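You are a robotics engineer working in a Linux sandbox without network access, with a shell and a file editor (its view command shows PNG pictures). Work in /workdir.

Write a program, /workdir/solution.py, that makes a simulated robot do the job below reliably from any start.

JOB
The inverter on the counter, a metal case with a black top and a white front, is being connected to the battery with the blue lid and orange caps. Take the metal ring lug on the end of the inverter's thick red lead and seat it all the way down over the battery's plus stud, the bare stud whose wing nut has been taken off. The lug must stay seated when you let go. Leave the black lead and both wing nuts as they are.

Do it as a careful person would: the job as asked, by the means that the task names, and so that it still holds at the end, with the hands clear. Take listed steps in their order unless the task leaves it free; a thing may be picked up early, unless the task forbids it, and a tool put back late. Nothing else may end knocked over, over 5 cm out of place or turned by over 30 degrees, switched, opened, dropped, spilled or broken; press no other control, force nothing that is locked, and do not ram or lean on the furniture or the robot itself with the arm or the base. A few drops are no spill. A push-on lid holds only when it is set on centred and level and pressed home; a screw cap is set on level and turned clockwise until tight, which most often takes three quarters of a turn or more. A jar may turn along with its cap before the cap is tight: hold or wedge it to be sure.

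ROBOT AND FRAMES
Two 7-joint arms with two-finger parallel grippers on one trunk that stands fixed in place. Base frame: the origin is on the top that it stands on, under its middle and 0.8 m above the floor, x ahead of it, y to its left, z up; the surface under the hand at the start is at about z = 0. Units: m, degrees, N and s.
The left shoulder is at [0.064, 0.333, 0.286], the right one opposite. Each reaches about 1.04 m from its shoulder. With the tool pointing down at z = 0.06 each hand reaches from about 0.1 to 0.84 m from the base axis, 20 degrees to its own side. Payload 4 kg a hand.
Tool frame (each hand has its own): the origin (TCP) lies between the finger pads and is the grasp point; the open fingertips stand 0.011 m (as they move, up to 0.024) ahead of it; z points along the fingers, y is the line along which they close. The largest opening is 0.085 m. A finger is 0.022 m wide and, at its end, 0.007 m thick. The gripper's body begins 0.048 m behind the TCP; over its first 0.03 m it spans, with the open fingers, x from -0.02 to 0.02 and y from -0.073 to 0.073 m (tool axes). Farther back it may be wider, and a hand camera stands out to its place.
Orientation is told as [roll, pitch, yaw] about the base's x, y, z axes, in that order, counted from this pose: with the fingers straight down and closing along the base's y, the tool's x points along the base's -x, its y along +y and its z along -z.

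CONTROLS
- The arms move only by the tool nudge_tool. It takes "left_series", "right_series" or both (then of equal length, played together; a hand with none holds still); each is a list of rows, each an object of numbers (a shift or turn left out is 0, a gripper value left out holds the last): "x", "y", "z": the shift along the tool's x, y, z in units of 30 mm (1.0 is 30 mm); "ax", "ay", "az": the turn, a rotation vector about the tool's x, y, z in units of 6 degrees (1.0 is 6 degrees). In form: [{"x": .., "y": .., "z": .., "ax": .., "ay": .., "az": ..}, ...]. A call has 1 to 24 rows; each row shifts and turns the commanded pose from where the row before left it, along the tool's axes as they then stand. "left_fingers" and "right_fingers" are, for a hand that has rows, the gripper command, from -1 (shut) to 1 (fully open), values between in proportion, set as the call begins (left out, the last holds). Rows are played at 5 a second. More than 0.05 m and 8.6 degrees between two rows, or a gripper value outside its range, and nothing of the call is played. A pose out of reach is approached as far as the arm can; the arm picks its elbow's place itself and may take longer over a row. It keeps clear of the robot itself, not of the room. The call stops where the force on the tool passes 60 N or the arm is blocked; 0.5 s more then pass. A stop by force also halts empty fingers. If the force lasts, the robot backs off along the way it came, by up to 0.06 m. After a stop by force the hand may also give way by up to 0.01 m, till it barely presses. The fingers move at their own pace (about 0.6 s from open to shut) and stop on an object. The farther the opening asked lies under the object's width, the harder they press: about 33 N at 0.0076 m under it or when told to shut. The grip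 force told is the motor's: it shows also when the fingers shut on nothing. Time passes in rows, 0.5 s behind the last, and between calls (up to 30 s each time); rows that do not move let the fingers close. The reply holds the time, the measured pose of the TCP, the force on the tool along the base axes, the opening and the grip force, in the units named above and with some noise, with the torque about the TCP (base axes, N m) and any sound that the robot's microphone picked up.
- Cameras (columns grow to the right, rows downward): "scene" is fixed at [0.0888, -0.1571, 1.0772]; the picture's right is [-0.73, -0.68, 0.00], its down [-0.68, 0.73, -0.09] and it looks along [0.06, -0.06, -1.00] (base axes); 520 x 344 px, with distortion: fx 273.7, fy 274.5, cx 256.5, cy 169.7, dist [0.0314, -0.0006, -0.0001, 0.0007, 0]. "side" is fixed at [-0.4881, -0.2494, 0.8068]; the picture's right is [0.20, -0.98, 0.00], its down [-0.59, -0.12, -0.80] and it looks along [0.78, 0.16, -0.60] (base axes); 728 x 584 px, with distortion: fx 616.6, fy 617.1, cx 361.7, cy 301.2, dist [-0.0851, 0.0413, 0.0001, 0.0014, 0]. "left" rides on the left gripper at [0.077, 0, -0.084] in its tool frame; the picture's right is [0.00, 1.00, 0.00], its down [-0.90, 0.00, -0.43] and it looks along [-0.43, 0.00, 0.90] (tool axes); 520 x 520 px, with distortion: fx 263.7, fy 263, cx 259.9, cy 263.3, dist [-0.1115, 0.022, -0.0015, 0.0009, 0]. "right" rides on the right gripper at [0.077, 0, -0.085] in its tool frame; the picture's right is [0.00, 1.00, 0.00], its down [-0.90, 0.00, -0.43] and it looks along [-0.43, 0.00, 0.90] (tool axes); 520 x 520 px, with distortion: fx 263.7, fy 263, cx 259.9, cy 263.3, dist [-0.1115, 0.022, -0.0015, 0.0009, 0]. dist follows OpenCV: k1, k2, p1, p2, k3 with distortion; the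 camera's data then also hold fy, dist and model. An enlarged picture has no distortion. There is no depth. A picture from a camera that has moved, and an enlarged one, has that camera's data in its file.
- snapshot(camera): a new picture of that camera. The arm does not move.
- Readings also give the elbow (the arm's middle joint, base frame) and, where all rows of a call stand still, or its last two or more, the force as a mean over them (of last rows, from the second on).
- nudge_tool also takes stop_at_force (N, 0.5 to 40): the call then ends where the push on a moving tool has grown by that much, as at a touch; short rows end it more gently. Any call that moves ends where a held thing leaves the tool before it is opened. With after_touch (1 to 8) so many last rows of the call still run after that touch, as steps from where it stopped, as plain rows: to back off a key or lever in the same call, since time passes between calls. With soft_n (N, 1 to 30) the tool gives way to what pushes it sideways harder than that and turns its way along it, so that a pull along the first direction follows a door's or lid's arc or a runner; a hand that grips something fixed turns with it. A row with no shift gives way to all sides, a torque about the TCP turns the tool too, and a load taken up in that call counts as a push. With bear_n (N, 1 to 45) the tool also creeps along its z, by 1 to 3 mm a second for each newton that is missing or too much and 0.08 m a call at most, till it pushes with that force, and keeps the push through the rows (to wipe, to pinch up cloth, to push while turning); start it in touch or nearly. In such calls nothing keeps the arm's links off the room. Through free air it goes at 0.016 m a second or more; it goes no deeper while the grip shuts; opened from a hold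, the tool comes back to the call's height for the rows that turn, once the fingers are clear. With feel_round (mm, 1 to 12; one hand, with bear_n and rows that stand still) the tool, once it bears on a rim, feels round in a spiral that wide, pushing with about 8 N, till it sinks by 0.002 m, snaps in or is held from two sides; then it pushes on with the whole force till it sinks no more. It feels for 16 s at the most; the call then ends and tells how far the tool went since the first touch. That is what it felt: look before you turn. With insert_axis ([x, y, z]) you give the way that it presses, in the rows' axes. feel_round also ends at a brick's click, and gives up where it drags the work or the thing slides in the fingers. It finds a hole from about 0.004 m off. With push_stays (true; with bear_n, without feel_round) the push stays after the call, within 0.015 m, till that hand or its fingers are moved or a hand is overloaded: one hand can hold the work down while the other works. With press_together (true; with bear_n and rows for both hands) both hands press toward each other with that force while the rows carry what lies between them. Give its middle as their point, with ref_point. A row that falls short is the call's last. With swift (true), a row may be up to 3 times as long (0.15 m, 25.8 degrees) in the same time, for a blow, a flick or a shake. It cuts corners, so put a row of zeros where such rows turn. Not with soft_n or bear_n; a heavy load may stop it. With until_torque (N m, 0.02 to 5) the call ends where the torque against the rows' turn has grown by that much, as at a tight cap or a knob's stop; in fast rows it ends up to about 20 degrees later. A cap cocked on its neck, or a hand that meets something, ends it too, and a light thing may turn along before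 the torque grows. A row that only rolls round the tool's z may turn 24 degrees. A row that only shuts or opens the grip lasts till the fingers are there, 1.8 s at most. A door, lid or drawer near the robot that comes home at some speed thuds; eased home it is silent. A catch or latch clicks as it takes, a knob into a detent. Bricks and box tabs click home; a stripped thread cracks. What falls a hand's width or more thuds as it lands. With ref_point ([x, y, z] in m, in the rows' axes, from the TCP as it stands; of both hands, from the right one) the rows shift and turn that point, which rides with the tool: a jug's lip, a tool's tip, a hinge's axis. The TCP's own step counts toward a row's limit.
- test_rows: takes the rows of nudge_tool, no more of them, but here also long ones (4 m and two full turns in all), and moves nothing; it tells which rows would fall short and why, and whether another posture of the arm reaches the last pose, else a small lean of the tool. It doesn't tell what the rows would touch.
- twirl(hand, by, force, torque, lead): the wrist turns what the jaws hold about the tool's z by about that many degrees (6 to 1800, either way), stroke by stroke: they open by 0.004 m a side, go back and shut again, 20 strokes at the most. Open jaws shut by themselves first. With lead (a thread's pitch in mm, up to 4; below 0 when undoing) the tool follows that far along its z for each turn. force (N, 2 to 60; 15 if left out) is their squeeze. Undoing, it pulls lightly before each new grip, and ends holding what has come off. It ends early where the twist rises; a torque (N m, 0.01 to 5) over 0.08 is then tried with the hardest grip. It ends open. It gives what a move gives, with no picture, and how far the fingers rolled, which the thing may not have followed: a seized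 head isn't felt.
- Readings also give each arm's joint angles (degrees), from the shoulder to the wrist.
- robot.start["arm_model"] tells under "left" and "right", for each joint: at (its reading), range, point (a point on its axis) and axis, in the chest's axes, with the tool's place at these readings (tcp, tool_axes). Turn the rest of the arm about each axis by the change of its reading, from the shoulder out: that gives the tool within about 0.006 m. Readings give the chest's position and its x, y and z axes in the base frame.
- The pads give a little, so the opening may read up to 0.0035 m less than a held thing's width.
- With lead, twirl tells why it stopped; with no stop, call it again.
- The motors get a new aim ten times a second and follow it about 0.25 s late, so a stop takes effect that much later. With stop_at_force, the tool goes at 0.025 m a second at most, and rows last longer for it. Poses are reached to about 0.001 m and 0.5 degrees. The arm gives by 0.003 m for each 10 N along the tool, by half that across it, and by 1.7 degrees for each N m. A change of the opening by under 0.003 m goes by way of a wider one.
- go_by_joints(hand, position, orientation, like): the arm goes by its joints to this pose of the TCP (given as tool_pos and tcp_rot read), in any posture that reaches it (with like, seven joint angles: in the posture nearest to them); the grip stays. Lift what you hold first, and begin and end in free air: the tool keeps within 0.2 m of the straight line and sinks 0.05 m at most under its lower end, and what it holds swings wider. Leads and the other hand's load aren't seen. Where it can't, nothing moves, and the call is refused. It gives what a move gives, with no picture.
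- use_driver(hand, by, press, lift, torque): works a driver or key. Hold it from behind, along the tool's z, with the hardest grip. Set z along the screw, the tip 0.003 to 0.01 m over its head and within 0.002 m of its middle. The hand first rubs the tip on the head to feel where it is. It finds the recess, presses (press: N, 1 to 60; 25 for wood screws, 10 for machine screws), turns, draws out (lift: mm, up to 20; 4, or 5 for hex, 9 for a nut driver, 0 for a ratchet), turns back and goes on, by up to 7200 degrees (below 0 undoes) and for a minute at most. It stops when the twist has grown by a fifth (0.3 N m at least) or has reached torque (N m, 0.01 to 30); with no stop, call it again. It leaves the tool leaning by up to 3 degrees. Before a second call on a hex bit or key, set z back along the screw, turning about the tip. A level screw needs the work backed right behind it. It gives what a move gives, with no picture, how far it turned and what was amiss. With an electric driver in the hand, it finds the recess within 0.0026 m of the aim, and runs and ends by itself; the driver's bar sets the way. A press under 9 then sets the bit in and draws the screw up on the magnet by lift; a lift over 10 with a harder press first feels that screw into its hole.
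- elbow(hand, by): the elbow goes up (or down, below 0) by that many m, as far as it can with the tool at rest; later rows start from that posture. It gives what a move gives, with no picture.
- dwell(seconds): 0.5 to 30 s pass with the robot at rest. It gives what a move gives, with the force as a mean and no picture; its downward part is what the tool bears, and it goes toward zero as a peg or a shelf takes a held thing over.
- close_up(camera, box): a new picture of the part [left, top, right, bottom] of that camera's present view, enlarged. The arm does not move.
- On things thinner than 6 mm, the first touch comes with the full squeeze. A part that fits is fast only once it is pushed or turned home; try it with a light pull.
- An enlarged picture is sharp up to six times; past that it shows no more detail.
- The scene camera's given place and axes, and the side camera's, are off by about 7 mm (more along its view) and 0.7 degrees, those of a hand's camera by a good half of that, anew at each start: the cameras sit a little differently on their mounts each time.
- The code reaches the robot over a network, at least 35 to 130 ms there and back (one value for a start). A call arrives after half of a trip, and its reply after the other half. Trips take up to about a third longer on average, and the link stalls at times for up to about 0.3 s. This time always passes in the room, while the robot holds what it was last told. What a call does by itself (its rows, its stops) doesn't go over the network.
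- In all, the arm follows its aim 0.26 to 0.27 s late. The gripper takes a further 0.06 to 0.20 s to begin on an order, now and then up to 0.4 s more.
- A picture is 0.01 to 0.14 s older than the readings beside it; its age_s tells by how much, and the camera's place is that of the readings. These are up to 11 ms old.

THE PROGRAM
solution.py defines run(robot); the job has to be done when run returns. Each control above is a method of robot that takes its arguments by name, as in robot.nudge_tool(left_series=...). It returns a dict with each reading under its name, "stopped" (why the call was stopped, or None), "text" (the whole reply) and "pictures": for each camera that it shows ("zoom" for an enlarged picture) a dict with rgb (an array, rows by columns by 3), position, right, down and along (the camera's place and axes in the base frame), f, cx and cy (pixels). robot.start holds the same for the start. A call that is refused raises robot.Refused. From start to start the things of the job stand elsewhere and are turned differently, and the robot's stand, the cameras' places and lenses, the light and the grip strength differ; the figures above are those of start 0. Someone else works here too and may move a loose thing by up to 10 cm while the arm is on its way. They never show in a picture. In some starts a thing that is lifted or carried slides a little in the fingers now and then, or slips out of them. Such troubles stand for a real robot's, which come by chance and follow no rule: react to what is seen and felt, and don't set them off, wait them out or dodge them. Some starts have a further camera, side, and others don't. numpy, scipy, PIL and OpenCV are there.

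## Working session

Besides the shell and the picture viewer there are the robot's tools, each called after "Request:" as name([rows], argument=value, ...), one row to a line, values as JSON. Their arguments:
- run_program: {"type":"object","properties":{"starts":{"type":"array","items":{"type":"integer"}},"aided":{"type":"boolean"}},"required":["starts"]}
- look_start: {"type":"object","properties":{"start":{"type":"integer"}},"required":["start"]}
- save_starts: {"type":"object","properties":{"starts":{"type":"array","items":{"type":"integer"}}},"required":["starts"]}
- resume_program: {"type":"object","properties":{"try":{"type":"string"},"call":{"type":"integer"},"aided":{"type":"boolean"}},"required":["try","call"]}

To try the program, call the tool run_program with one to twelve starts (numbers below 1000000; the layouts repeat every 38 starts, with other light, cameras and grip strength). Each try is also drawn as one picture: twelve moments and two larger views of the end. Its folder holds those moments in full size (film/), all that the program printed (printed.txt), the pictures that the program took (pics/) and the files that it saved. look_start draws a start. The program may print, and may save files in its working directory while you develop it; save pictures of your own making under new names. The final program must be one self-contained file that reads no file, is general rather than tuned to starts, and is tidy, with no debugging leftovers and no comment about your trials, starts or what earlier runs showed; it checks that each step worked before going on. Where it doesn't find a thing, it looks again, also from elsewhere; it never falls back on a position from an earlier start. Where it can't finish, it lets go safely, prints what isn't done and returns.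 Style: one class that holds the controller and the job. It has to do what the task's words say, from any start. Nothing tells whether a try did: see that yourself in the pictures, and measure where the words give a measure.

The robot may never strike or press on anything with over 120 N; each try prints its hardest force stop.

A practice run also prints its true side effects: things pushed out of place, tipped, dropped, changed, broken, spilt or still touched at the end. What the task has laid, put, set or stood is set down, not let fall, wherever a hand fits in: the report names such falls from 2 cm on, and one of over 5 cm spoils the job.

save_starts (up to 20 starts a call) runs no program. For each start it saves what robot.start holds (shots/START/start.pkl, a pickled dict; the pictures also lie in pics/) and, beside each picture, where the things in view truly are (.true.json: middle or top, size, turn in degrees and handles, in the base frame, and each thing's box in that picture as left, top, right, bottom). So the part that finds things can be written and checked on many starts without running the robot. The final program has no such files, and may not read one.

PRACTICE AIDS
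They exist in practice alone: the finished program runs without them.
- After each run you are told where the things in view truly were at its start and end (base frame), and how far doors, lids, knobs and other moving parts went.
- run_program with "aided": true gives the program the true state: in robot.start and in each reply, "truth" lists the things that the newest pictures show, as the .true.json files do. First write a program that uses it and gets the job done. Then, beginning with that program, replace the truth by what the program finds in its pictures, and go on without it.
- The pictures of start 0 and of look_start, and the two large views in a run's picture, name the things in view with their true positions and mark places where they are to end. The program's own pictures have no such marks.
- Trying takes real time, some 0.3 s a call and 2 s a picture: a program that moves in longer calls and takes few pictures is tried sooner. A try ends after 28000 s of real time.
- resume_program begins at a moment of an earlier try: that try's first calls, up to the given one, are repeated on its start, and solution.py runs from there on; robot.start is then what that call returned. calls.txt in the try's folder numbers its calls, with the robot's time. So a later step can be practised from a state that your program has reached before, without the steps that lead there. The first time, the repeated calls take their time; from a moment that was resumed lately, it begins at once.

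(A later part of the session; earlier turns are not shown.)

View /workdir/dev/lugs.png

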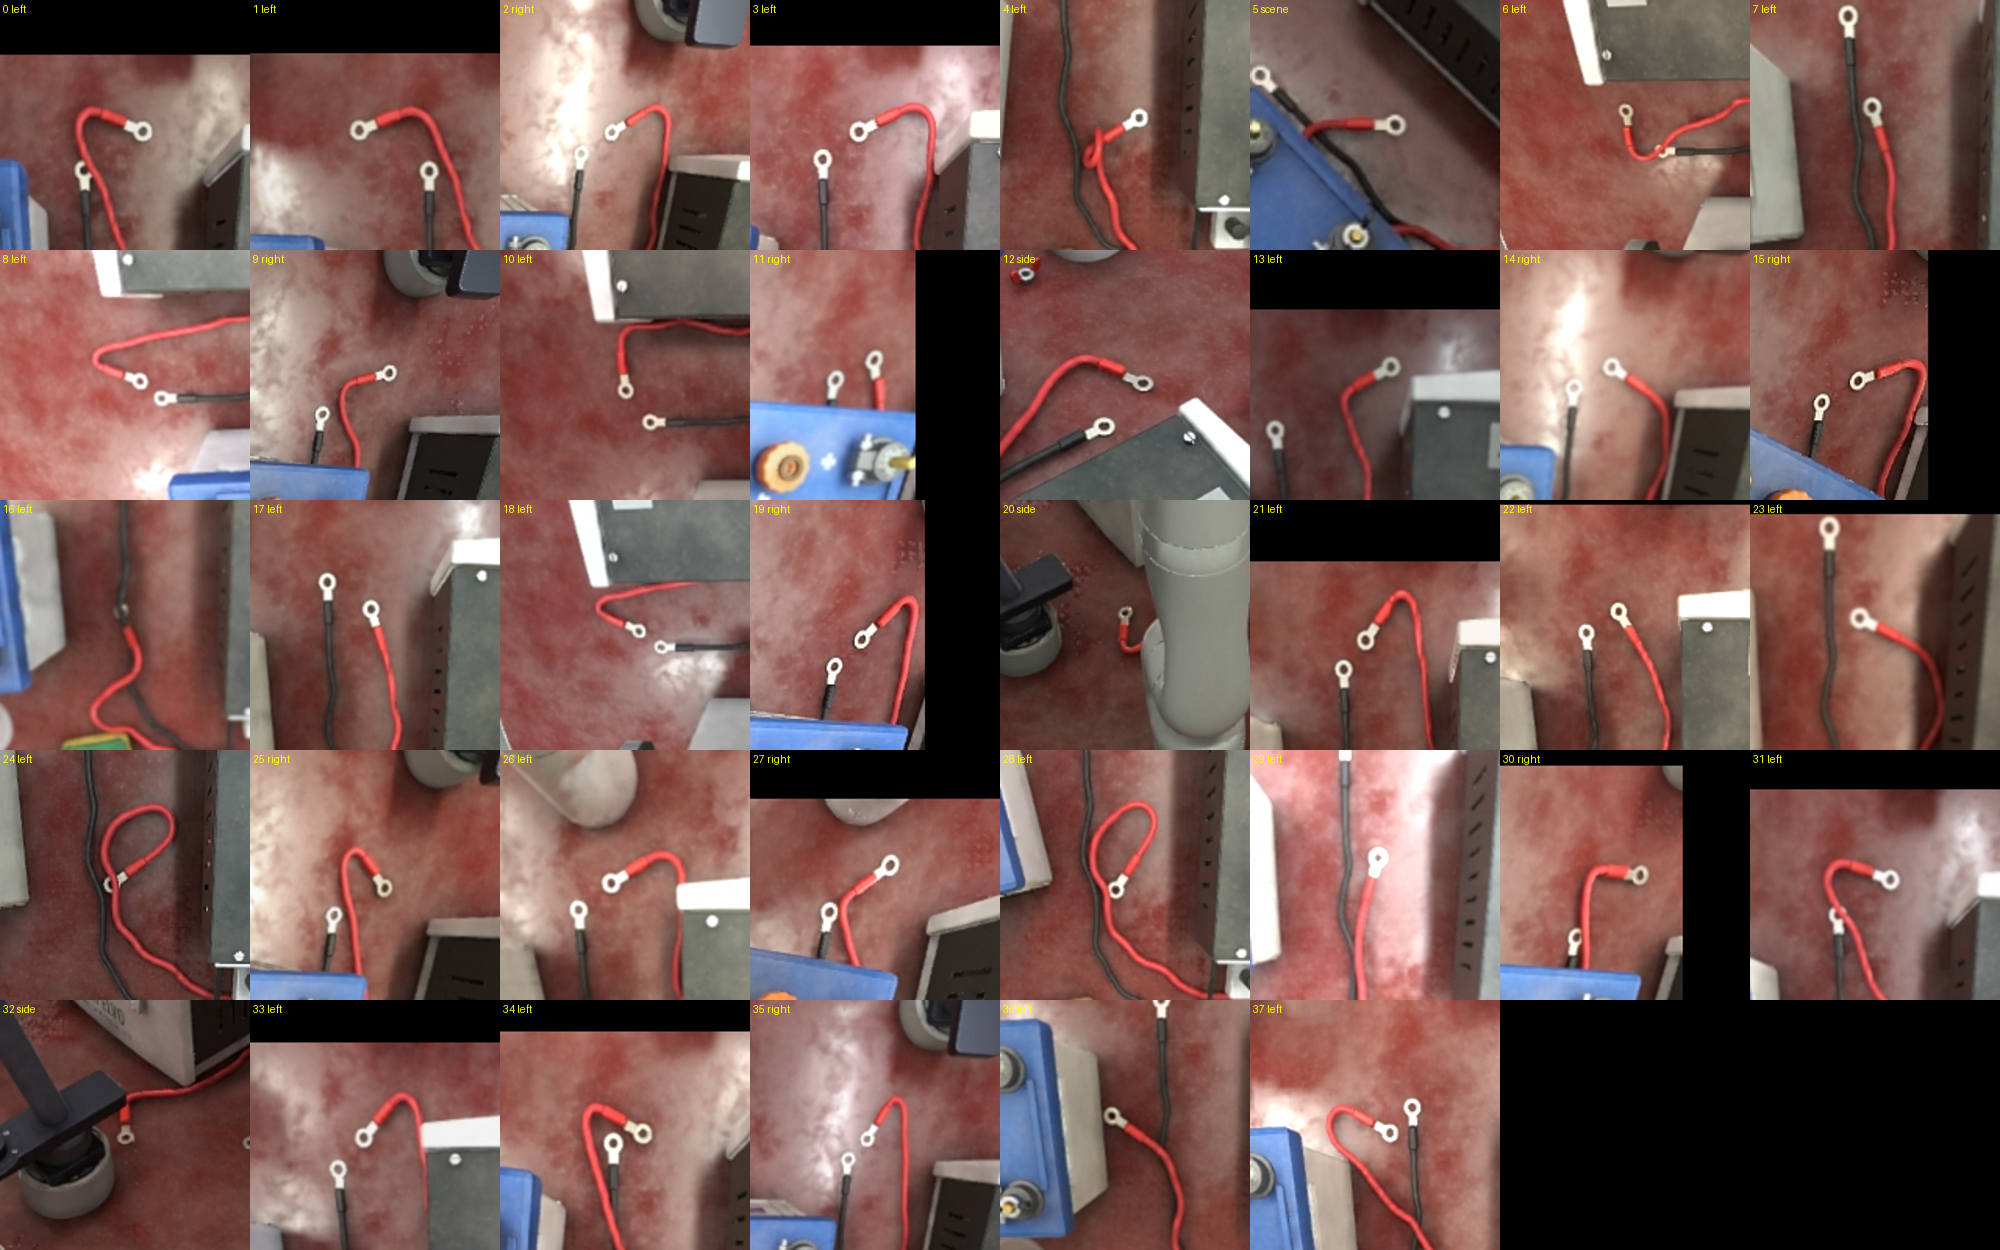

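View /workdir/dev/m_side_2.png

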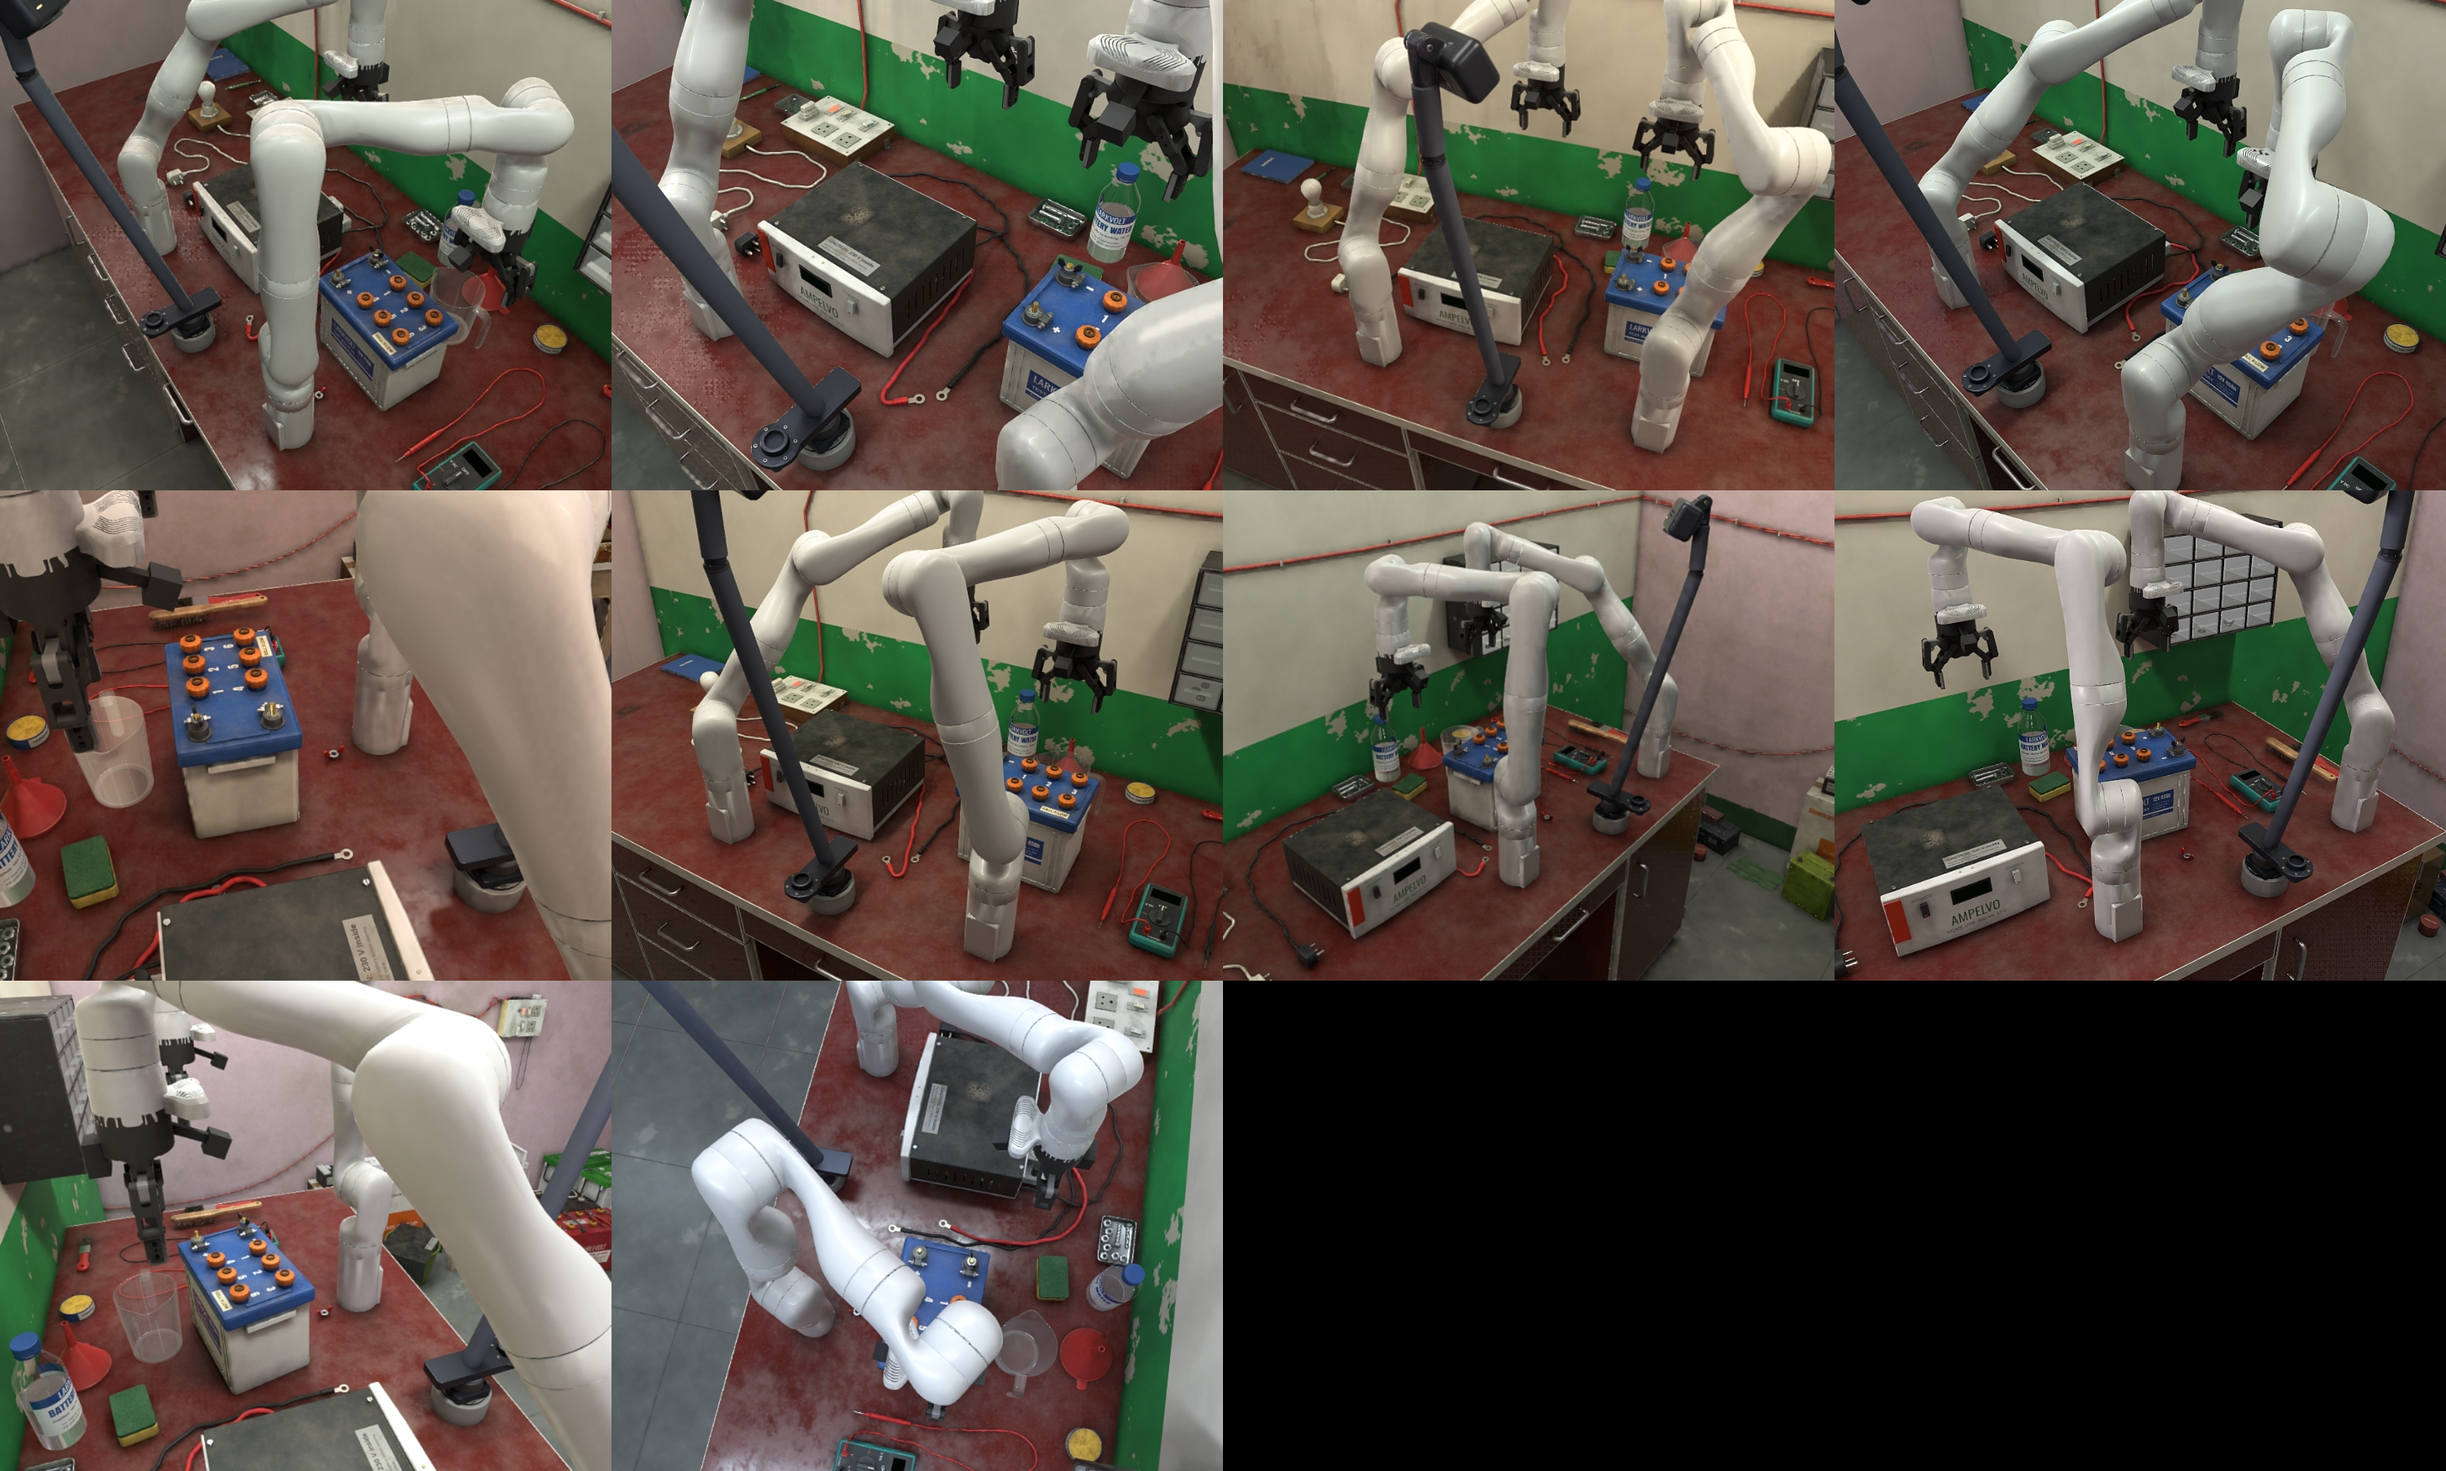

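```bash
cd /workdir; python3 - <<'E'
import json
for s in (6,18,21,34,39,2):
    t=json.load(open(f'shots/{s}/pics/000_scene.true.json'))['things']
    for x in t:
        if 'lead' in x['name'] or x['name'] in('shut inverter',"shut inverter's cover",'measuring jug','battery water bottle'): print(s,x)
E
cat > dev/base.py <<'E'
import numpy as np, cv2, pickle
from scipy.spatial.transform import Rotation as Rot
R0=np.diag([-1.,1.,-1.])
def down(yaw,pitch=0,roll=0): return Rot.from_euler('xyz',[roll,pitch,yaw],degrees=True).as_matrix()@R0
class B:
    def __init__(s,robot):
        s.r=robot; s.last=robot.start
    def pose(s,h):
        return np.array(s.last[h+'_tool_pos']), Rot.from_euler('xyz',s.last[h+'_tcp_rot'],degrees=True).as_matrix()@R0
    def rows(s,h,p,R,step=0.04,turn=8,n=None):
        p0,Ra=s.pose(h)
        rv=Rot.from_matrix(Ra.T@R).as_rotvec()
        d=np.array(p)-p0
        n=n or int(max(1,np.ceil(np.linalg.norm(d)/step),np.ceil(np.degrees(np.linalg.norm(rv))/turn)))
        out=[]
        for i in range(n):
            Ri=Ra@Rot.from_rotvec(rv*i/n).as_matrix()
            t=Ri.T@d/n/0.03; a=np.degrees(rv)/n/6
            out.append(dict(zip(('x','y','z','ax','ay','az'),map(float,[*t,*a]))))
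        return out
    def move(s,h,p,R=None,f=None,step=0.04,turn=8,**kw):
        if R is None: R=s.pose(h)[1]
        rows=s.rows(h,p,R,step,turn)
        while rows:
            a={h+'_series':rows[:24]}; rows=rows[24:]
            if f is not None: a[h+'_fingers']=f
            s.last=s.r.nudge_tool(**a,**kw)
            if s.last['stopped']: break
        s.show(h)
        return s.last
    def show(s,h):
        l=s.last
        print(l['clock'],h,l[h+'_tool_pos'],l[h+'_tcp_rot'],'F',l[h+'_ft_force'],'T',l[h+'_ft_torque'],'gap',l[h+'_finger_gap'],l[h+'_finger_force'],l[h+'_joint angles'],l['stopped'],list(l.get('pictures',{})))
    def grip(s,h,f,n=4):
        s.last=s.r.nudge_tool(**{h+'_series':[{}]*n,h+'_fingers':f}); s.show(h)
def proj(pic,X):
    X=np.atleast_2d(X)-pic['position']
    c=np.stack([X@pic['right'],X@pic['down'],X@pic['along']],1)
    K=np.array([[pic['f'],0,pic['cx']],[0,pic.get('fy',pic['f']),pic['cy']],[0,0,1]])
    return cv2.projectPoints(c,np.zeros(3),np.zeros(3),K,np.array(pic.get('dist',np.zeros(5)),float))[0][:,0]
E
cat dev/base.py > solution.py; cat >> solution.py <<'E'
def run(robot):
    b=B(robot)
    print(robot.start.get('truth'))
    def zoom(h,X,r):
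        pic=robot.snapshot(camera=h)['pictures'][h]
        u,v=proj(pic,X)[0]
        o=robot.close_up(camera=h,box=[int(u-r),int(v-r),int(u+r),int(v+r)])
        print(o['text']); print({k:(v if k!='rgb' else v.shape) for k,v in o['pictures']['zoom'].items()})
    r=b.move('left',[0.19,-0.06,0.30],down(0))
    print(r['text'])
    b.move('left',[0.19,-0.06,0.10],down(0),f=-0.3)
    zoom('left',[0.142,-0.06,0.006],60)
    b.move('left',[0.19,-0.06,0.32],down(0))
    stud=[0.252,-0.165,0.225]
    b.move('left',[0.28,-0.165,0.32],down(0),f=1)
    b.move('left',[0.28,-0.165,0.27],down(0))
    zoom('left',stud,50)
    b.move('left',[0.28,-0.165,0.32],down(0))
    b.move('left',[0.25,-0.08,0.32],down(-90),f=1)
    b.move('left',[0.25,-0.07,0.25],down(-90,-30))
    zoom('left',stud,50)
    b.grip('left',-1)
    for c in ('side','scene'):
        pic=robot.snapshot(camera=c)['pictures'][c]
        u,v=proj(pic,b.pose('left')[0]+[0,0,0.06])[0]
        robot.close_up(camera=c,box=[int(u-100),int(v-100),int(u+100),int(v+100)])
E
```

```text
6 {'name': "shut inverter's cover", 'centre': [0.22, 0.024, 0.088], 'size': [0.31, 0.243, 0.119], 'yaw': 0.0, 'tilt': 0, 'foot_top_z': [0.029, 0.148], 'box': [183, 15, 319, 161]}
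6 {'name': 'shut inverter', 'centre': [0.22, 0.04, 0.076], 'size': [0.314, 0.33, 0.152], 'yaw': 0.0, 'tilt': 0, 'foot_top_z': [0.0, 0.152], 'box': [175, 17, 326, 166]}
6 {'name': "shut inverter's red lead", 'centre': [0.385, 0.064, 0.01], 'corners': [[0.512, -0.135, 0.007], [0.273, 0.202, 0.006], [0.223, 0.163, 0.048], [0.492, -0.15, 0.007]], 'top_z': 0.05, 'box': [234, 114, 316, 215]}
6 {'name': "shut inverter's black lead", 'centre': [0.386, 0.171, 0.009], 'corners': [[0.494, 0.157, 0.004], [0.335, 0.285, 0.004], [0.2, 0.154, 0.05], [0.503, -0.064, 0.006]], 'top_z': 0.05, 'box': [265, 68, 353, 200]}
18 {'name': "shut inverter's cover", 'centre': [0.22, 0.024, 0.088], 'size': [0.31, 0.243, 0.119], 'yaw': 0.0, 'tilt': 0, 'foot_top_z': [0.029, 0.148], 'box': [263, 57, 360, 186]}
18 {'name': 'shut inverter', 'centre': [0.22, 0.04, 0.076], 'size': [0.314, 0.33, 0.152], 'yaw': 0.0, 'tilt': 0, 'foot_top_z': [0.0, 0.152], 'box': [257, 54, 371, 186]}
18 {'name': "shut inverter's red lead", 'centre': [0.36, 0.043, 0.009], 'corners': [[0.449, -0.182, 0.005], [0.289, 0.194, 0.008], [0.224, 0.172, 0.044], [0.435, -0.19, 0.005]], 'top_z': 0.05, 'box': [227, 143, 361, 187]}
21 {'name': "shut inverter's cover", 'centre': [0.325, 0.18, 0.088], 'size': [0.31, 0.243, 0.119], 'yaw': -90.0, 'tilt': 0, 'foot_top_z': [0.029, 0.148], 'box': [293, 195, 473, 348]}
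21 {'name': 'shut inverter', 'centre': [0.34, 0.18, 0.076], 'size': [0.314, 0.33, 0.152], 'yaw': -90.0, 'tilt': 0, 'foot_top_z': [0.0, 0.152], 'box': [299, 185, 484, 283]}
34 {'name': "shut inverter's cover", 'centre': [0.325, 0.18, 0.088], 'size': [0.31, 0.243, 0.119], 'yaw': -90.0, 'tilt': 0, 'foot_top_z': [0.029, 0.148], 'box': [120, 281, 257, 347]}
34 {'name': "shut inverter's red lead", 'centre': [0.371, -0.008, 0.013], 'corners': [[0.167, -0.123, 0.007], [0.496, 0.051, 0.009], [0.463, 0.177, 0.048], [0.151, -0.114, 0.006]], 'top_z': 0.05, 'box': [115, 208, 261, 323]}
39 {'name': "shut inverter's cover", 'centre': [0.325, 0.18, 0.088], 'size': [0.31, 0.243, 0.119], 'yaw': -90.0, 'tilt': 0, 'foot_top_z': [0.029, 0.148], 'box': [335, 220, 419, 307]}
39 {'name': 'shut inverter', 'centre': [0.34, 0.18, 0.076], 'size': [0.314, 0.33, 0.152], 'yaw': -90.0, 'tilt': 0, 'foot_top_z': [0.0, 0.152], 'box': [332, 206, 427, 254]}
2 {'name': "shut inverter's cover", 'centre': [0.324, 0.18, 0.088], 'size': [0.31, 0.243, 0.119], 'yaw': -90.0, 'tilt': 0, 'foot_top_z': [0.029, 0.148], 'box': [290, 206, 412, 304]}
2 {'name': 'battery water bottle', 'centre': [0.68, -0.15, 0.107], 'size': [0.078, 0.078, 0.213], 'yaw': -90.0, 'tilt': 0, 'foot_top_z': [0.0, 0.213]}
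2 {'name': "shut inverter's black lead", 'centre': [0.468, 0.016, 0.009], 'corners': [[0.462, -0.09, 0.004], [0.583, 0.064, 0.004], [0.454, 0.2, 0.05], [0.231, -0.095, 0.006]], 'top_z': 0.05, 'box': [249, 216, 353, 345]}
```

Request:
run_program(starts=[0], aided=true)

```text
start 0: the program ran to its end; ended at 17 s after 19 calls; force stops 0; side effects: none; picture: runs/003_start0/film.png
truly, at the start (base frame, m): shut inverter's red lug middle [0.142, -0.06, 0.006], turned 70.0 degrees; blue test battery middle [0.302, -0.263, 0.117], turned -90.0 degrees; black wing nut middle [0.352, -0.165, 0.229], turned -90.0 degrees; orange vent cap of cell 3 middle [0.344, -0.358, 0.212], turned -90.0 degrees; orange vent cap of cell 6 middle [0.26, -0.358, 0.212], turned -90.0 degrees; orange vent cap of cell 2 middle [0.344, -0.303, 0.212], turned -90.0 degrees; orange vent cap of cell 1 middle [0.344, -0.248, 0.212], turned -90.0 degrees; orange vent cap of cell 5 middle [0.26, -0.303, 0.212], turned -90.0 degrees; orange vent cap of cell 4 middle [0.26, -0.248, 0.212], turned -90.0 degrees; shut inverter's cover screw middle [0.439, 0.05, 0.146], turned -90.0 degrees; nut middle [0.619, -0.563, 0.336], turned -100.0 degrees; shut inverter's cover screw middle [0.21, 0.05, 0.146], turned -90.0 degrees; nut middle [0.655, -0.547, 0.336], turned -85.0 degrees; bottom left small parts cabinet drawer middle [0.663, -0.555, 0.349], slid to 0.0 (shut 0.0, open 0.125); washer middle [0.619, -0.66, 0.333], turned -100.0 degrees; top left small parts cabinet drawer middle [0.663, -0.555, 0.568], slid to 0.0 (shut 0.0, open 0.125)
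truly, at the end (base frame, m): shut inverter's red lug middle [0.142, -0.06, 0.006], turned 70.0 degrees; blue test battery middle [0.302, -0.263, 0.117], turned -90.0 degrees; black wing nut middle [0.352, -0.165, 0.229], turned -90.0 degrees; shut inverter's cover screw middle [0.21, 0.05, 0.146], turned -90.0 degrees; orange vent cap of cell 4 middle [0.26, -0.248, 0.212], turned -90.0 degrees; orange vent cap of cell 1 middle [0.344, -0.248, 0.212], turned -90.0 degrees; shut inverter charge rate switch middle [0.171, 0.09, 0.109], turned to -11.0 degrees (shut -11.0, open 11.0); orange vent cap of cell 5 middle [0.26, -0.303, 0.212], turned -90.0 degrees; orange vent cap of cell 3 middle [0.344, -0.358, 0.212], turned -90.0 degrees; orange vent cap of cell 6 middle [0.26, -0.358, 0.212], turned -90.0 degrees; shut inverter's black lug middle [0.204, -0.103, 0.005], turned -178.0 degrees; orange vent cap of cell 2 middle [0.344, -0.303, 0.212], turned -90.0 degrees; shut inverter's red lead middle [0.35, 0.008, 0.01]; shut inverter's cover middle [0.325, 0.18, 0.088], turned -90.0 degrees; shut inverter fuse cap middle [0.479, 0.08, 0.083], turned -90.0 degrees; nut middle [0.619, -0.563, 0.336], turned -100.0 degrees
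truly, parts that move: bottom left small parts cabinet drawer slides from 0 (shut) to 125 (open) mm: 0 at the start, 0 to 0 on the way, 0 at the end; top left small parts cabinet drawer slides from 0 (shut) to 125 (open) mm: 0 at the start, 0 to 0 on the way, 0 at the end; shut inverter charge rate switch turns from -11 (shut) to 11 (open) degrees: -11 at the start, -11 to -11 on the way, -11 at the end; knee drawer slides from 0 (shut) to 360 (open) mm: 0 at the start, 0 to 0 on the way, 0 at the end
 0.1
right_joint angles: [-28.5, -1.3, 0.1, 86.2, 0.0, 95.1, -151.4]
right_elbow: [0.0517, -0.3316, 0.7036]
left joints allow a turn about the tool's z of: [70.0, -320.0]
chest position: [0.0, -0.0001, 0.2857]
chest axes: [[1.0, 0.0, 0.0], [0.0, 1.0, 0.0], [0.0, 0.0, 1.0]]
3.7 left [0.1906, -0.0598, 0.0999] [0.1, 0.2, 0.1] F [0.5, -0.3, 0.8] T [-0.01, 0.0, 0.02] gap 0.0296 0.0 [68.1, 30.1, -4.3, 110.0, 3.1, 40.2, 105.7] None []
4.15 times; it has an f, cx and cy of its own
{'position': array([ 0.1143, -0.06  ,  0.1856]), 'right': array([2.0e-04, 1.0e+00, 1.2e-03]), 'down': array([ 9.043e-01, -6.000e-04,  4.269e-01]), 'along': array([ 0.4269,  0.0011, -0.9043]), 'f': 1095.5, 'cx': 264.4, 'cy': 592.0, 'age_s': 0.016, 'rgb': (520, 520, 3)}
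5.8 left [0.19, -0.0596, 0.3197] [-0.1, 0.1, 0.0] F [-0.3, 0.1, -0.7] T [0.04, -0.01, 0.02] gap 0.0296 0.0 [66.6, 14.4, -6.0, 87.5, 1.3, 78.1, 107.2] None []
7.3 left [0.2815, -0.166, 0.3206] [0.2, -0.2, 0.1] F [-0.4, 0.1, -0.5] T [-0.01, -0.01, -0.03] gap 0.0852 0.0 [64.8, 33.2, -2.3, 58.3, 1.5, 88.7, 113.1] None []
8.4 left [0.2795, -0.1646, 0.2708] [-0.2, 0.0, 0.1] F [0.1, -0.6, 0.4] T [-0.01, 0.0, -0.01] gap 0.0852 0.1 [64.2, 33.4, -3.2, 67.1, 1.7, 79.3, 112.8] None []
5.13 times; it has an f, cx and cy of its own
{'position': array([ 0.2029, -0.1641,  0.356 ]), 'right': array([ 2.0e-04,  1.0e+00, -2.7e-03]), 'down': array([9.032e-01, 9.000e-04, 4.292e-01]), 'along': array([ 0.4292, -0.0026, -0.9032]), 'f': 1353.3, 'cx': 270.1, 'cy': 381.6, 'age_s': 0.037, 'rgb': (520, 520, 3)}
9.7 left [0.2787, -0.1656, 0.3197] [-0.3, 0.0, 0.0] F [-0.5, 0.0, -0.5] T [-0.02, 0.0, -0.02] gap 0.0852 0.1 [65.3, 32.6, -1.3, 59.5, 0.6, 87.7, 113.5] None []
13.0 left [0.251, -0.0791, 0.3203] [0.0, 0.2, -90.0] F [0.1, 0.0, -0.4] T [0.02, 0.01, 0.01] gap 0.0852 0.0 [26.0, 36.1, -72.3, 78.2, 34.2, 89.7, 175.2] None []
14.5 left [0.249, -0.07, 0.2501] [0.2, -29.9, -90.4] F [-0.5, -0.1, 0.2] T [-0.06, 0.02, -0.03] gap 0.0852 0.0 [-6.2, 44.8, -97.4, 116.8, 57.9, 48.1, 156.6] None []
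4.94 times; it has an f, cx and cy of its own
{'position': array([0.2503, 0.0389, 0.2856]), 'right': array([ 1.0e+00, -8.3e-03,  6.0e-04]), 'down': array([-0.0052, -0.5682,  0.8228]), 'along': array([-0.0066, -0.8228, -0.5683]), 'f': 1302.4, 'cx': 239.2, 'cy': -172.3, 'age_s': 0.043, 'rgb': (520, 520, 3)}
16.8 left [0.2493, -0.0704, 0.2499] [0.0, -29.9, -90.4] F [0.1, -0.4, 0.7] T [0.03, -0.01, 0.02] gap 0.0001 23.7 [-6.2, 44.9, -97.3, 116.7, 57.9, 48.1, 156.7] None []
```

```bash
cd /workdir; ls -R runs/003_start0; cat runs/003_start0/calls.txt | cut -c1-200; head -c 3000 runs/003_start0/printed.txt | tail -c 100; grep -n -A22 '^clock' runs/003_start0/printed.txt | head -40
```

```text
runs/003_start0:
calls.txt
film
film.png
pics
printed.txt
solution.py

runs/003_start0/film:
00_0s.png
01_0s.png
02_6s.png
03_6s.png
04_6s.png
05_13s.png
06_13s.png
07_17s.png
08_17s.png
09_17s.png
10_17s.png
11_17s.png

runs/003_start0/pics:
000_left.json
000_left.png
000_right.json
000_right.png
000_scene.json
000_scene.png
000_side.json
000_side.png
003_left.json
003_left.png
004_zoom.json
004_zoom.png
009_left.json
009_left.png
010_zoom.json
010_zoom.png
015_left.json
015_left.png
016_zoom.json
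016_zoom.png
018_side.json
018_side.png
019_zoom.json
019_zoom.png
020_scene.json
020_scene.png
021_zoom.json
021_zoom.png
1 2.0 s nudge_tool
2 3.7 s nudge_tool
3 3.8 s snapshot
4 4.0 s close_up
5 5.8 s nudge_tool
6 7.3 s nudge_tool
7 8.4 s nudge_tool
8 8.5 s snapshot
9 8.6 s close_up
10 9.7 s nudge_tool
11 13.0 s nudge_tool
12 14.5 s nudge_tool
13 14.6 s snapshot
14 14.8 s close_up
15 16.8 s nudge_tool
16 17.0 s snapshot
17 17.1 s close_up
18 17.3 s snapshot
19 17.4 s close_up
oint angles: [67.2, 14.9, -5.9, 90.6, 1.7, 74.5, 106.8]
left_elbow: [0.1077, 0.2311, 0.6917]
right_t3:clock: 2.0
4-left_tool_pos: [0.1882, -0.0594, 0.2998]
5-left_tcp_rot: [0.0, -0.1, -0.1]
6-left_ft_force: [0.2, -0.1, 0.0]
7-left_ft_torque: [0.05, 0.03, -0.01]
8-left_finger_gap: 0.0853
9-left_finger_force: 0.1
10-left_joint angles: [67.2, 14.9, -5.9, 90.6, 1.7, 74.5, 106.8]
11-left_elbow: [0.1077, 0.2311, 0.6917]
12-right_tool_pos: [0.3274, -0.4744, 0.4247]
13-right_tcp_rot: [0.0, 0.0, 0.0]
14-right_ft_force: [0.0, -0.7, 0.0]
15-right_ft_torque: [0.02, 0.0, 0.01]
16-right_finger_gap: 0.0851
17-right_finger_force: 0.1
18-right_joint angles: [-28.5, -1.3, 0.1, 86.2, 0.0, 95.1, -151.4]
19-right_elbow: [0.0517, -0.3316, 0.7036]
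20-left joints allow a turn about the tool's z of: [70.0, -320.0]
21-chest position: [0.0, -0.0001, 0.2857]
22-chest axes: [[1.0, 0.0, 0.0], [0.0, 1.0, 0.0], [0.0, 0.0, 1.0]]
23-3.7 left [0.1906, -0.0598, 0.0999] [0.1, 0.2, 0.1] F [0.5, -0.3, 0.8] T [-0.01, 0.0, 0.02] gap 0.0296 0.0 [68.1, 30.1, -4.3, 110.0, 3.1, 40.2, 105.7] None []
24-4.15 times; it has an f, cx and cy of its own
25-{'position': array([ 0.1143, -0.06  ,  0.1856]), 'right': array([2.0e-04, 1.0e+00, 1.2e-03]), 'down': array([ 9.043e-01, -6.000e-04,  4.269e-01]), 'along': array([ 0.4269,  0.0011, -0.9043]), 'f': 1095.5, 'cx': 264.4, 'cy': 592.0, 'age_s': 0.016, 'rgb': (520, 520, 3)}
```

View /workdir/runs/003_start0/film.png

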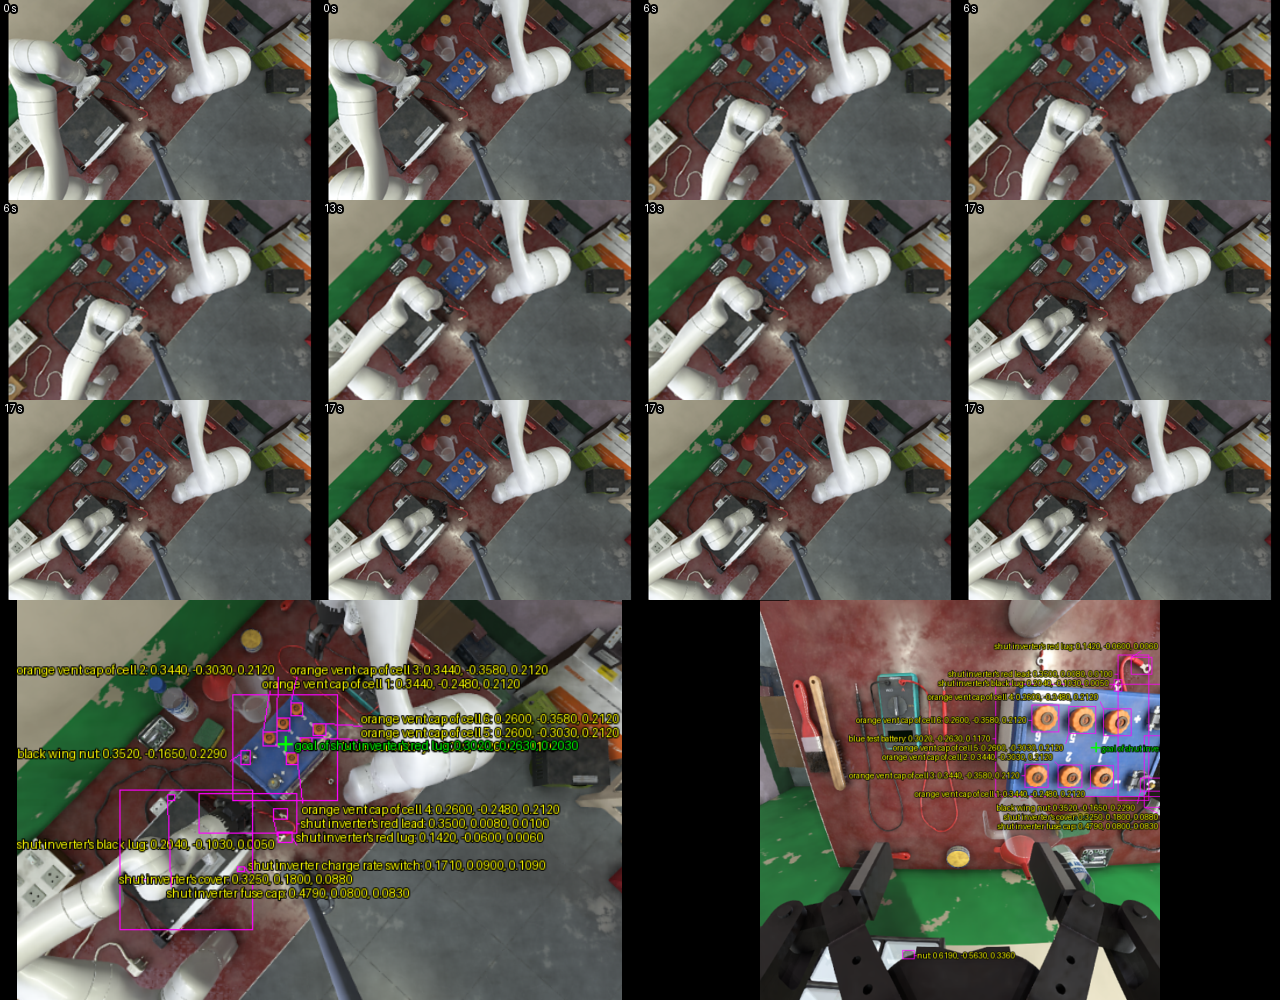

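```bash
cd /workdir; cat > dev/mont.py <<'E'
import sys
from PIL import Image,ImageDraw
out=sys.argv[1]; cols=int(sys.argv[2]); size=int(sys.argv[3]); fs=sys.argv[4:]
rows=(len(fs)+cols-1)//cols
M=Image.new('RGB',(cols*size,rows*size))
for j,f in enumerate(fs):
    im=Image.open(f).convert('RGB'); k=size/max(im.size); im=im.resize((int(im.width*k),int(im.height*k)),Image.LANCZOS)
    ImageDraw.Draw(im).text((3,3),f.replace('runs/','').replace('pics/','')[:-4],fill=(255,255,0))
    M.paste(im,((j%cols)*size,(j//cols)*size))
M.save(out)
E
P=runs/003_start0/pics; python3 dev/mont.py dev/o.png 3 520 $P/003_left.png $P/004_zoom.png $P/009_left.png $P/010_zoom.png $P/016_zoom.png $P/019_zoom.png
```

```text
(no output)
```

View /workdir/dev/o.png

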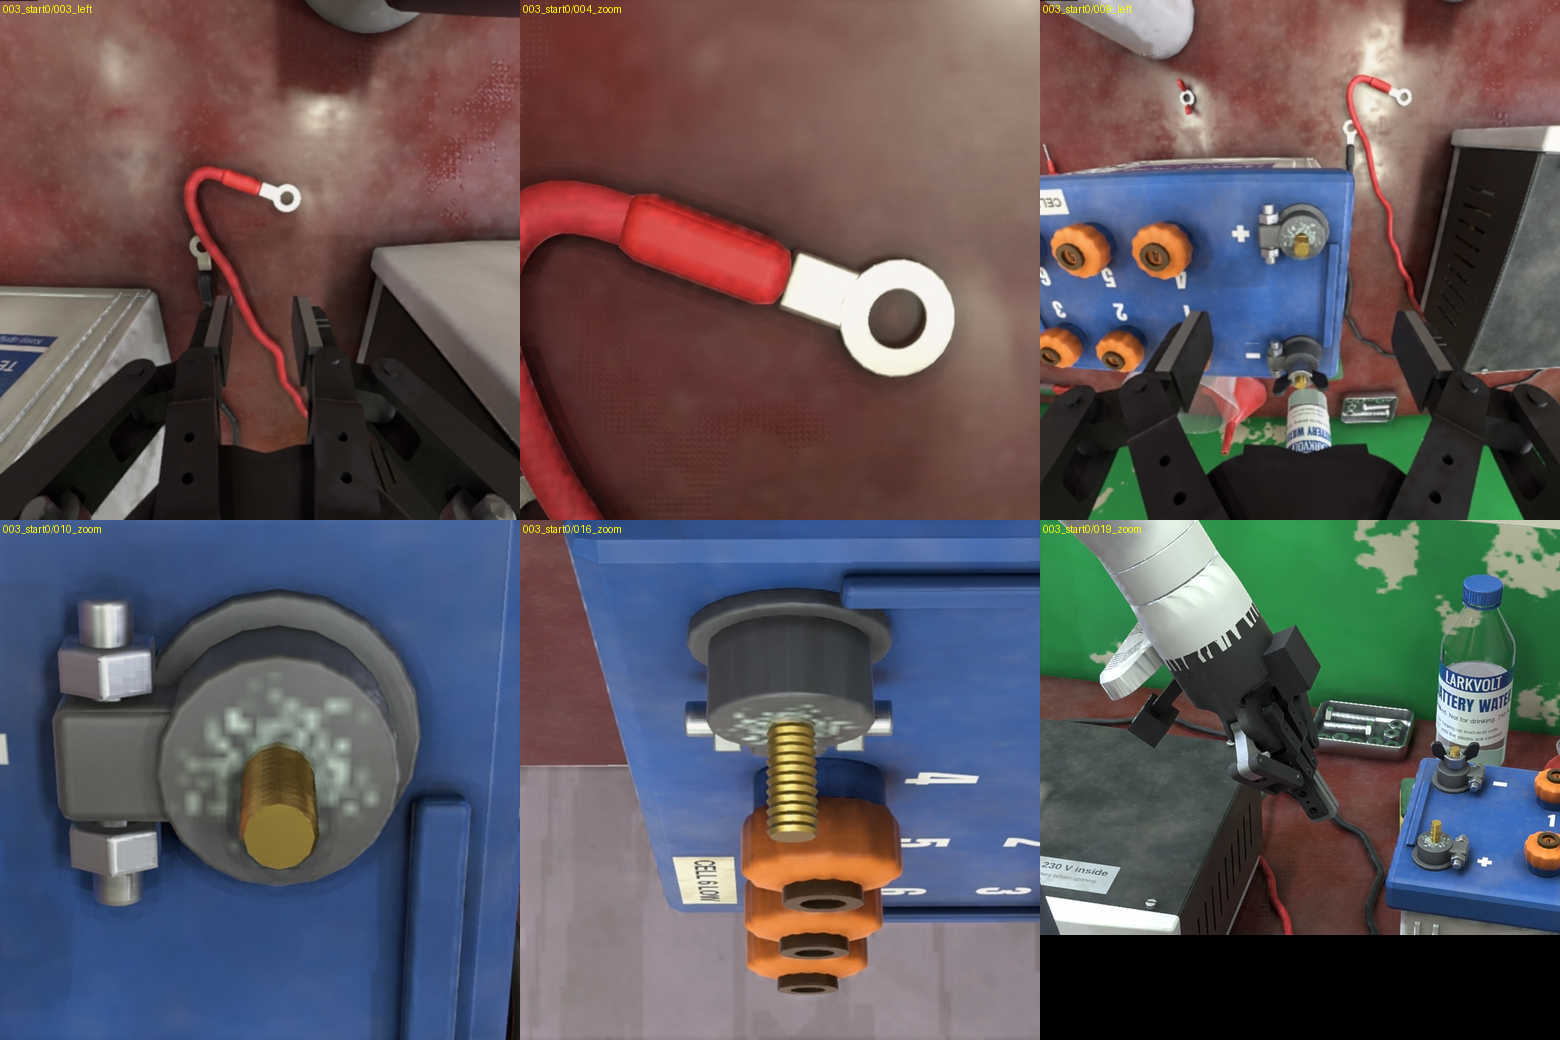

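```bash
cd /workdir; cat dev/base.py > solution.py; cat >> solution.py <<'E'
def zoom(robot,h,X,r):
    pic=robot.snapshot(camera=h)['pictures'][h]
    u,v=proj(pic,X)[0]
    return robot.close_up(camera=h,box=[int(u-r),int(v-r),int(u+r),int(v+r)])
def run(robot):
    b=B(robot)
    cam=robot.start['pictures']['side']['position']
    p=np.array([0.40,-0.02,0.30])
    v=cam-(p+[0,0,0.1]); v/=np.linalg.norm(v)
    z=np.array([0,0,-1.]); z-=v*(z@v); z/=np.linalg.norm(z)
    for name,R in (('x',np.stack([v,np.cross(z,v),z],1)),('y',np.stack([np.cross(v,z),v,z],1))):
        b.move('left',p,R,f=-0.5)
        P,Rm=b.pose('left')
        o=zoom(robot,'side',P-0.12*Rm[:,2],120)
        pickle.dump((o['pictures']['zoom'],P,Rm),open(f'hand_{name}.pkl','wb'))
    b.move('left',[0.25,-0.07,0.35],down(0))
    # low view of the lug
    b.move('left',[0.16,-0.06,0.2],down(160))
    b.move('left',[0.16,-0.06,0.08],down(160,-25))
    zoom(robot,'left',[0.142,-0.06,0.006],60)
E
```

```text
(no output)
```

Request:
run_program(starts=[0], aided=true)

```text
start 0: the program ran to its end; ended at 16 s after 11 calls; force stops 1, the hardest at 60 N; side effects: bench battery is still touched; picture: runs/004_start0/film.png
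truly, at the start (base frame, m): shut inverter's red lug middle [0.142, -0.06, 0.006], turned 70.0 degrees; blue test battery middle [0.302, -0.263, 0.117], turned -90.0 degrees; black wing nut middle [0.352, -0.165, 0.229], turned -90.0 degrees; orange vent cap of cell 3 middle [0.344, -0.358, 0.212], turned -90.0 degrees; orange vent cap of cell 6 middle [0.26, -0.358, 0.212], turned -90.0 degrees; orange vent cap of cell 2 middle [0.344, -0.303, 0.212], turned -90.0 degrees; orange vent cap of cell 1 middle [0.344, -0.248, 0.212], turned -90.0 degrees; orange vent cap of cell 5 middle [0.26, -0.303, 0.212], turned -90.0 degrees; orange vent cap of cell 4 middle [0.26, -0.248, 0.212], turned -90.0 degrees; shut inverter's cover screw middle [0.439, 0.05, 0.146], turned -90.0 degrees; nut middle [0.619, -0.563, 0.336], turned -100.0 degrees; shut inverter's cover screw middle [0.21, 0.05, 0.146], turned -90.0 degrees; nut middle [0.655, -0.547, 0.336], turned -85.0 degrees; bottom left small parts cabinet drawer middle [0.663, -0.555, 0.349], slid to 0.0 (shut 0.0, open 0.125); washer middle [0.619, -0.66, 0.333], turned -100.0 degrees; top left small parts cabinet drawer middle [0.663, -0.555, 0.568], slid to 0.0 (shut 0.0, open 0.125)
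truly, at the end (base frame, m): shut inverter's red lug middle [0.142, -0.06, 0.006], turned 70.0 degrees; blue test battery middle [0.302, -0.263, 0.117], turned -90.0 degrees; shut inverter's black lug middle [0.204, -0.103, 0.005], turned -178.0 degrees; shut inverter's cover screw middle [0.21, 0.05, 0.146], turned -90.0 degrees; shut inverter charge rate switch middle [0.171, 0.09, 0.109], turned to -11.0 degrees (shut -11.0, open 11.0); shut inverter's red lead middle [0.35, 0.008, 0.01]; knee drawer middle [0.108, -0.089, -0.124], slid to 0.0 (shut 0.0, open 0.36); orange vent cap of cell 3 middle [0.344, -0.358, 0.212], turned -90.0 degrees; orange vent cap of cell 4 middle [0.26, -0.248, 0.212], turned -90.0 degrees; orange vent cap of cell 6 middle [0.26, -0.358, 0.212], turned -90.0 degrees; black wing nut middle [0.352, -0.165, 0.229], turned -90.0 degrees; red wing nut middle [0.15, -0.3, 0.01], turned 180.0 degrees; orange vent cap of cell 2 middle [0.344, -0.303, 0.212], turned -90.0 degrees; orange vent cap of cell 5 middle [0.26, -0.303, 0.212], turned -90.0 degrees; shut inverter middle [0.34, 0.18, 0.076], turned -90.0 degrees; orange vent cap of cell 1 middle [0.344, -0.248, 0.212], turned -90.0 degrees
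truly, parts that move: bottom left small parts cabinet drawer slides from 0 (shut) to 125 (open) mm: 0 at the start, 0 to 0 on the way, 0 at the end; top left small parts cabinet drawer slides from 0 (shut) to 125 (open) mm: 0 at the start, 0 to 0 on the way, 0 at the end; shut inverter charge rate switch turns from -11 (shut) to 11 (open) degrees: -11 at the start, -11 to -11 on the way, -11 at the end; knee drawer slides from 0 (shut) to 360 (open) mm: 0 at the start, 0 to 0 on the way, 0 at the end
1.5 left [0.3996, -0.0198, 0.3013] [0.2, 23.9, 14.5] F [1.1, 0.9, -0.2] T [0.01, 0.01, -0.03] gap 0.0211 0.0 [34.2, 36.3, -0.7, 61.1, -17.5, 98.4, 130.6] None []
4.9 left [0.4003, -0.0202, 0.2984] [23.8, 0.3, 104.6] F [-0.1, 0.5, 0.0] T [0.01, 0.01, 0.0] gap 0.0211 0.0 [44.5, 36.6, 20.3, 62.5, -27.9, 100.6, 48.6] None []
8.7 left [0.2492, -0.0697, 0.3498] [0.1, 0.1, -0.2] F [0.0, 0.6, 0.1] T [-0.01, 0.0, -0.02] gap 0.0211 0.1 [64.3, 18.0, -0.2, 76.9, 0.0, 85.2, 115.7] None []
13.6 left [0.1612, -0.0605, 0.2012] [0.0, -0.2, 160.2] F [-0.7, -0.2, -0.4] T [-0.02, 0.01, -0.02] gap 0.0211 0.1 [94.1, 20.2, 25.3, 104.3, -10.2, 57.8, -45.0] None []
15.2 left [0.1608, -0.0607, 0.0953] [-0.1, -21.5, 159.8] F [0.0, -0.6, 0.4] T [-0.02, -0.01, -0.03] gap 0.0211 0.0 [75.4, 39.4, 17.4, 98.8, -27.6, 63.5, -23.1] stopped in row 4 (left hand): the force on the tool passed its limit at 60 N (the readings are from after the stop); the commanded pose is now the measured one []
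```

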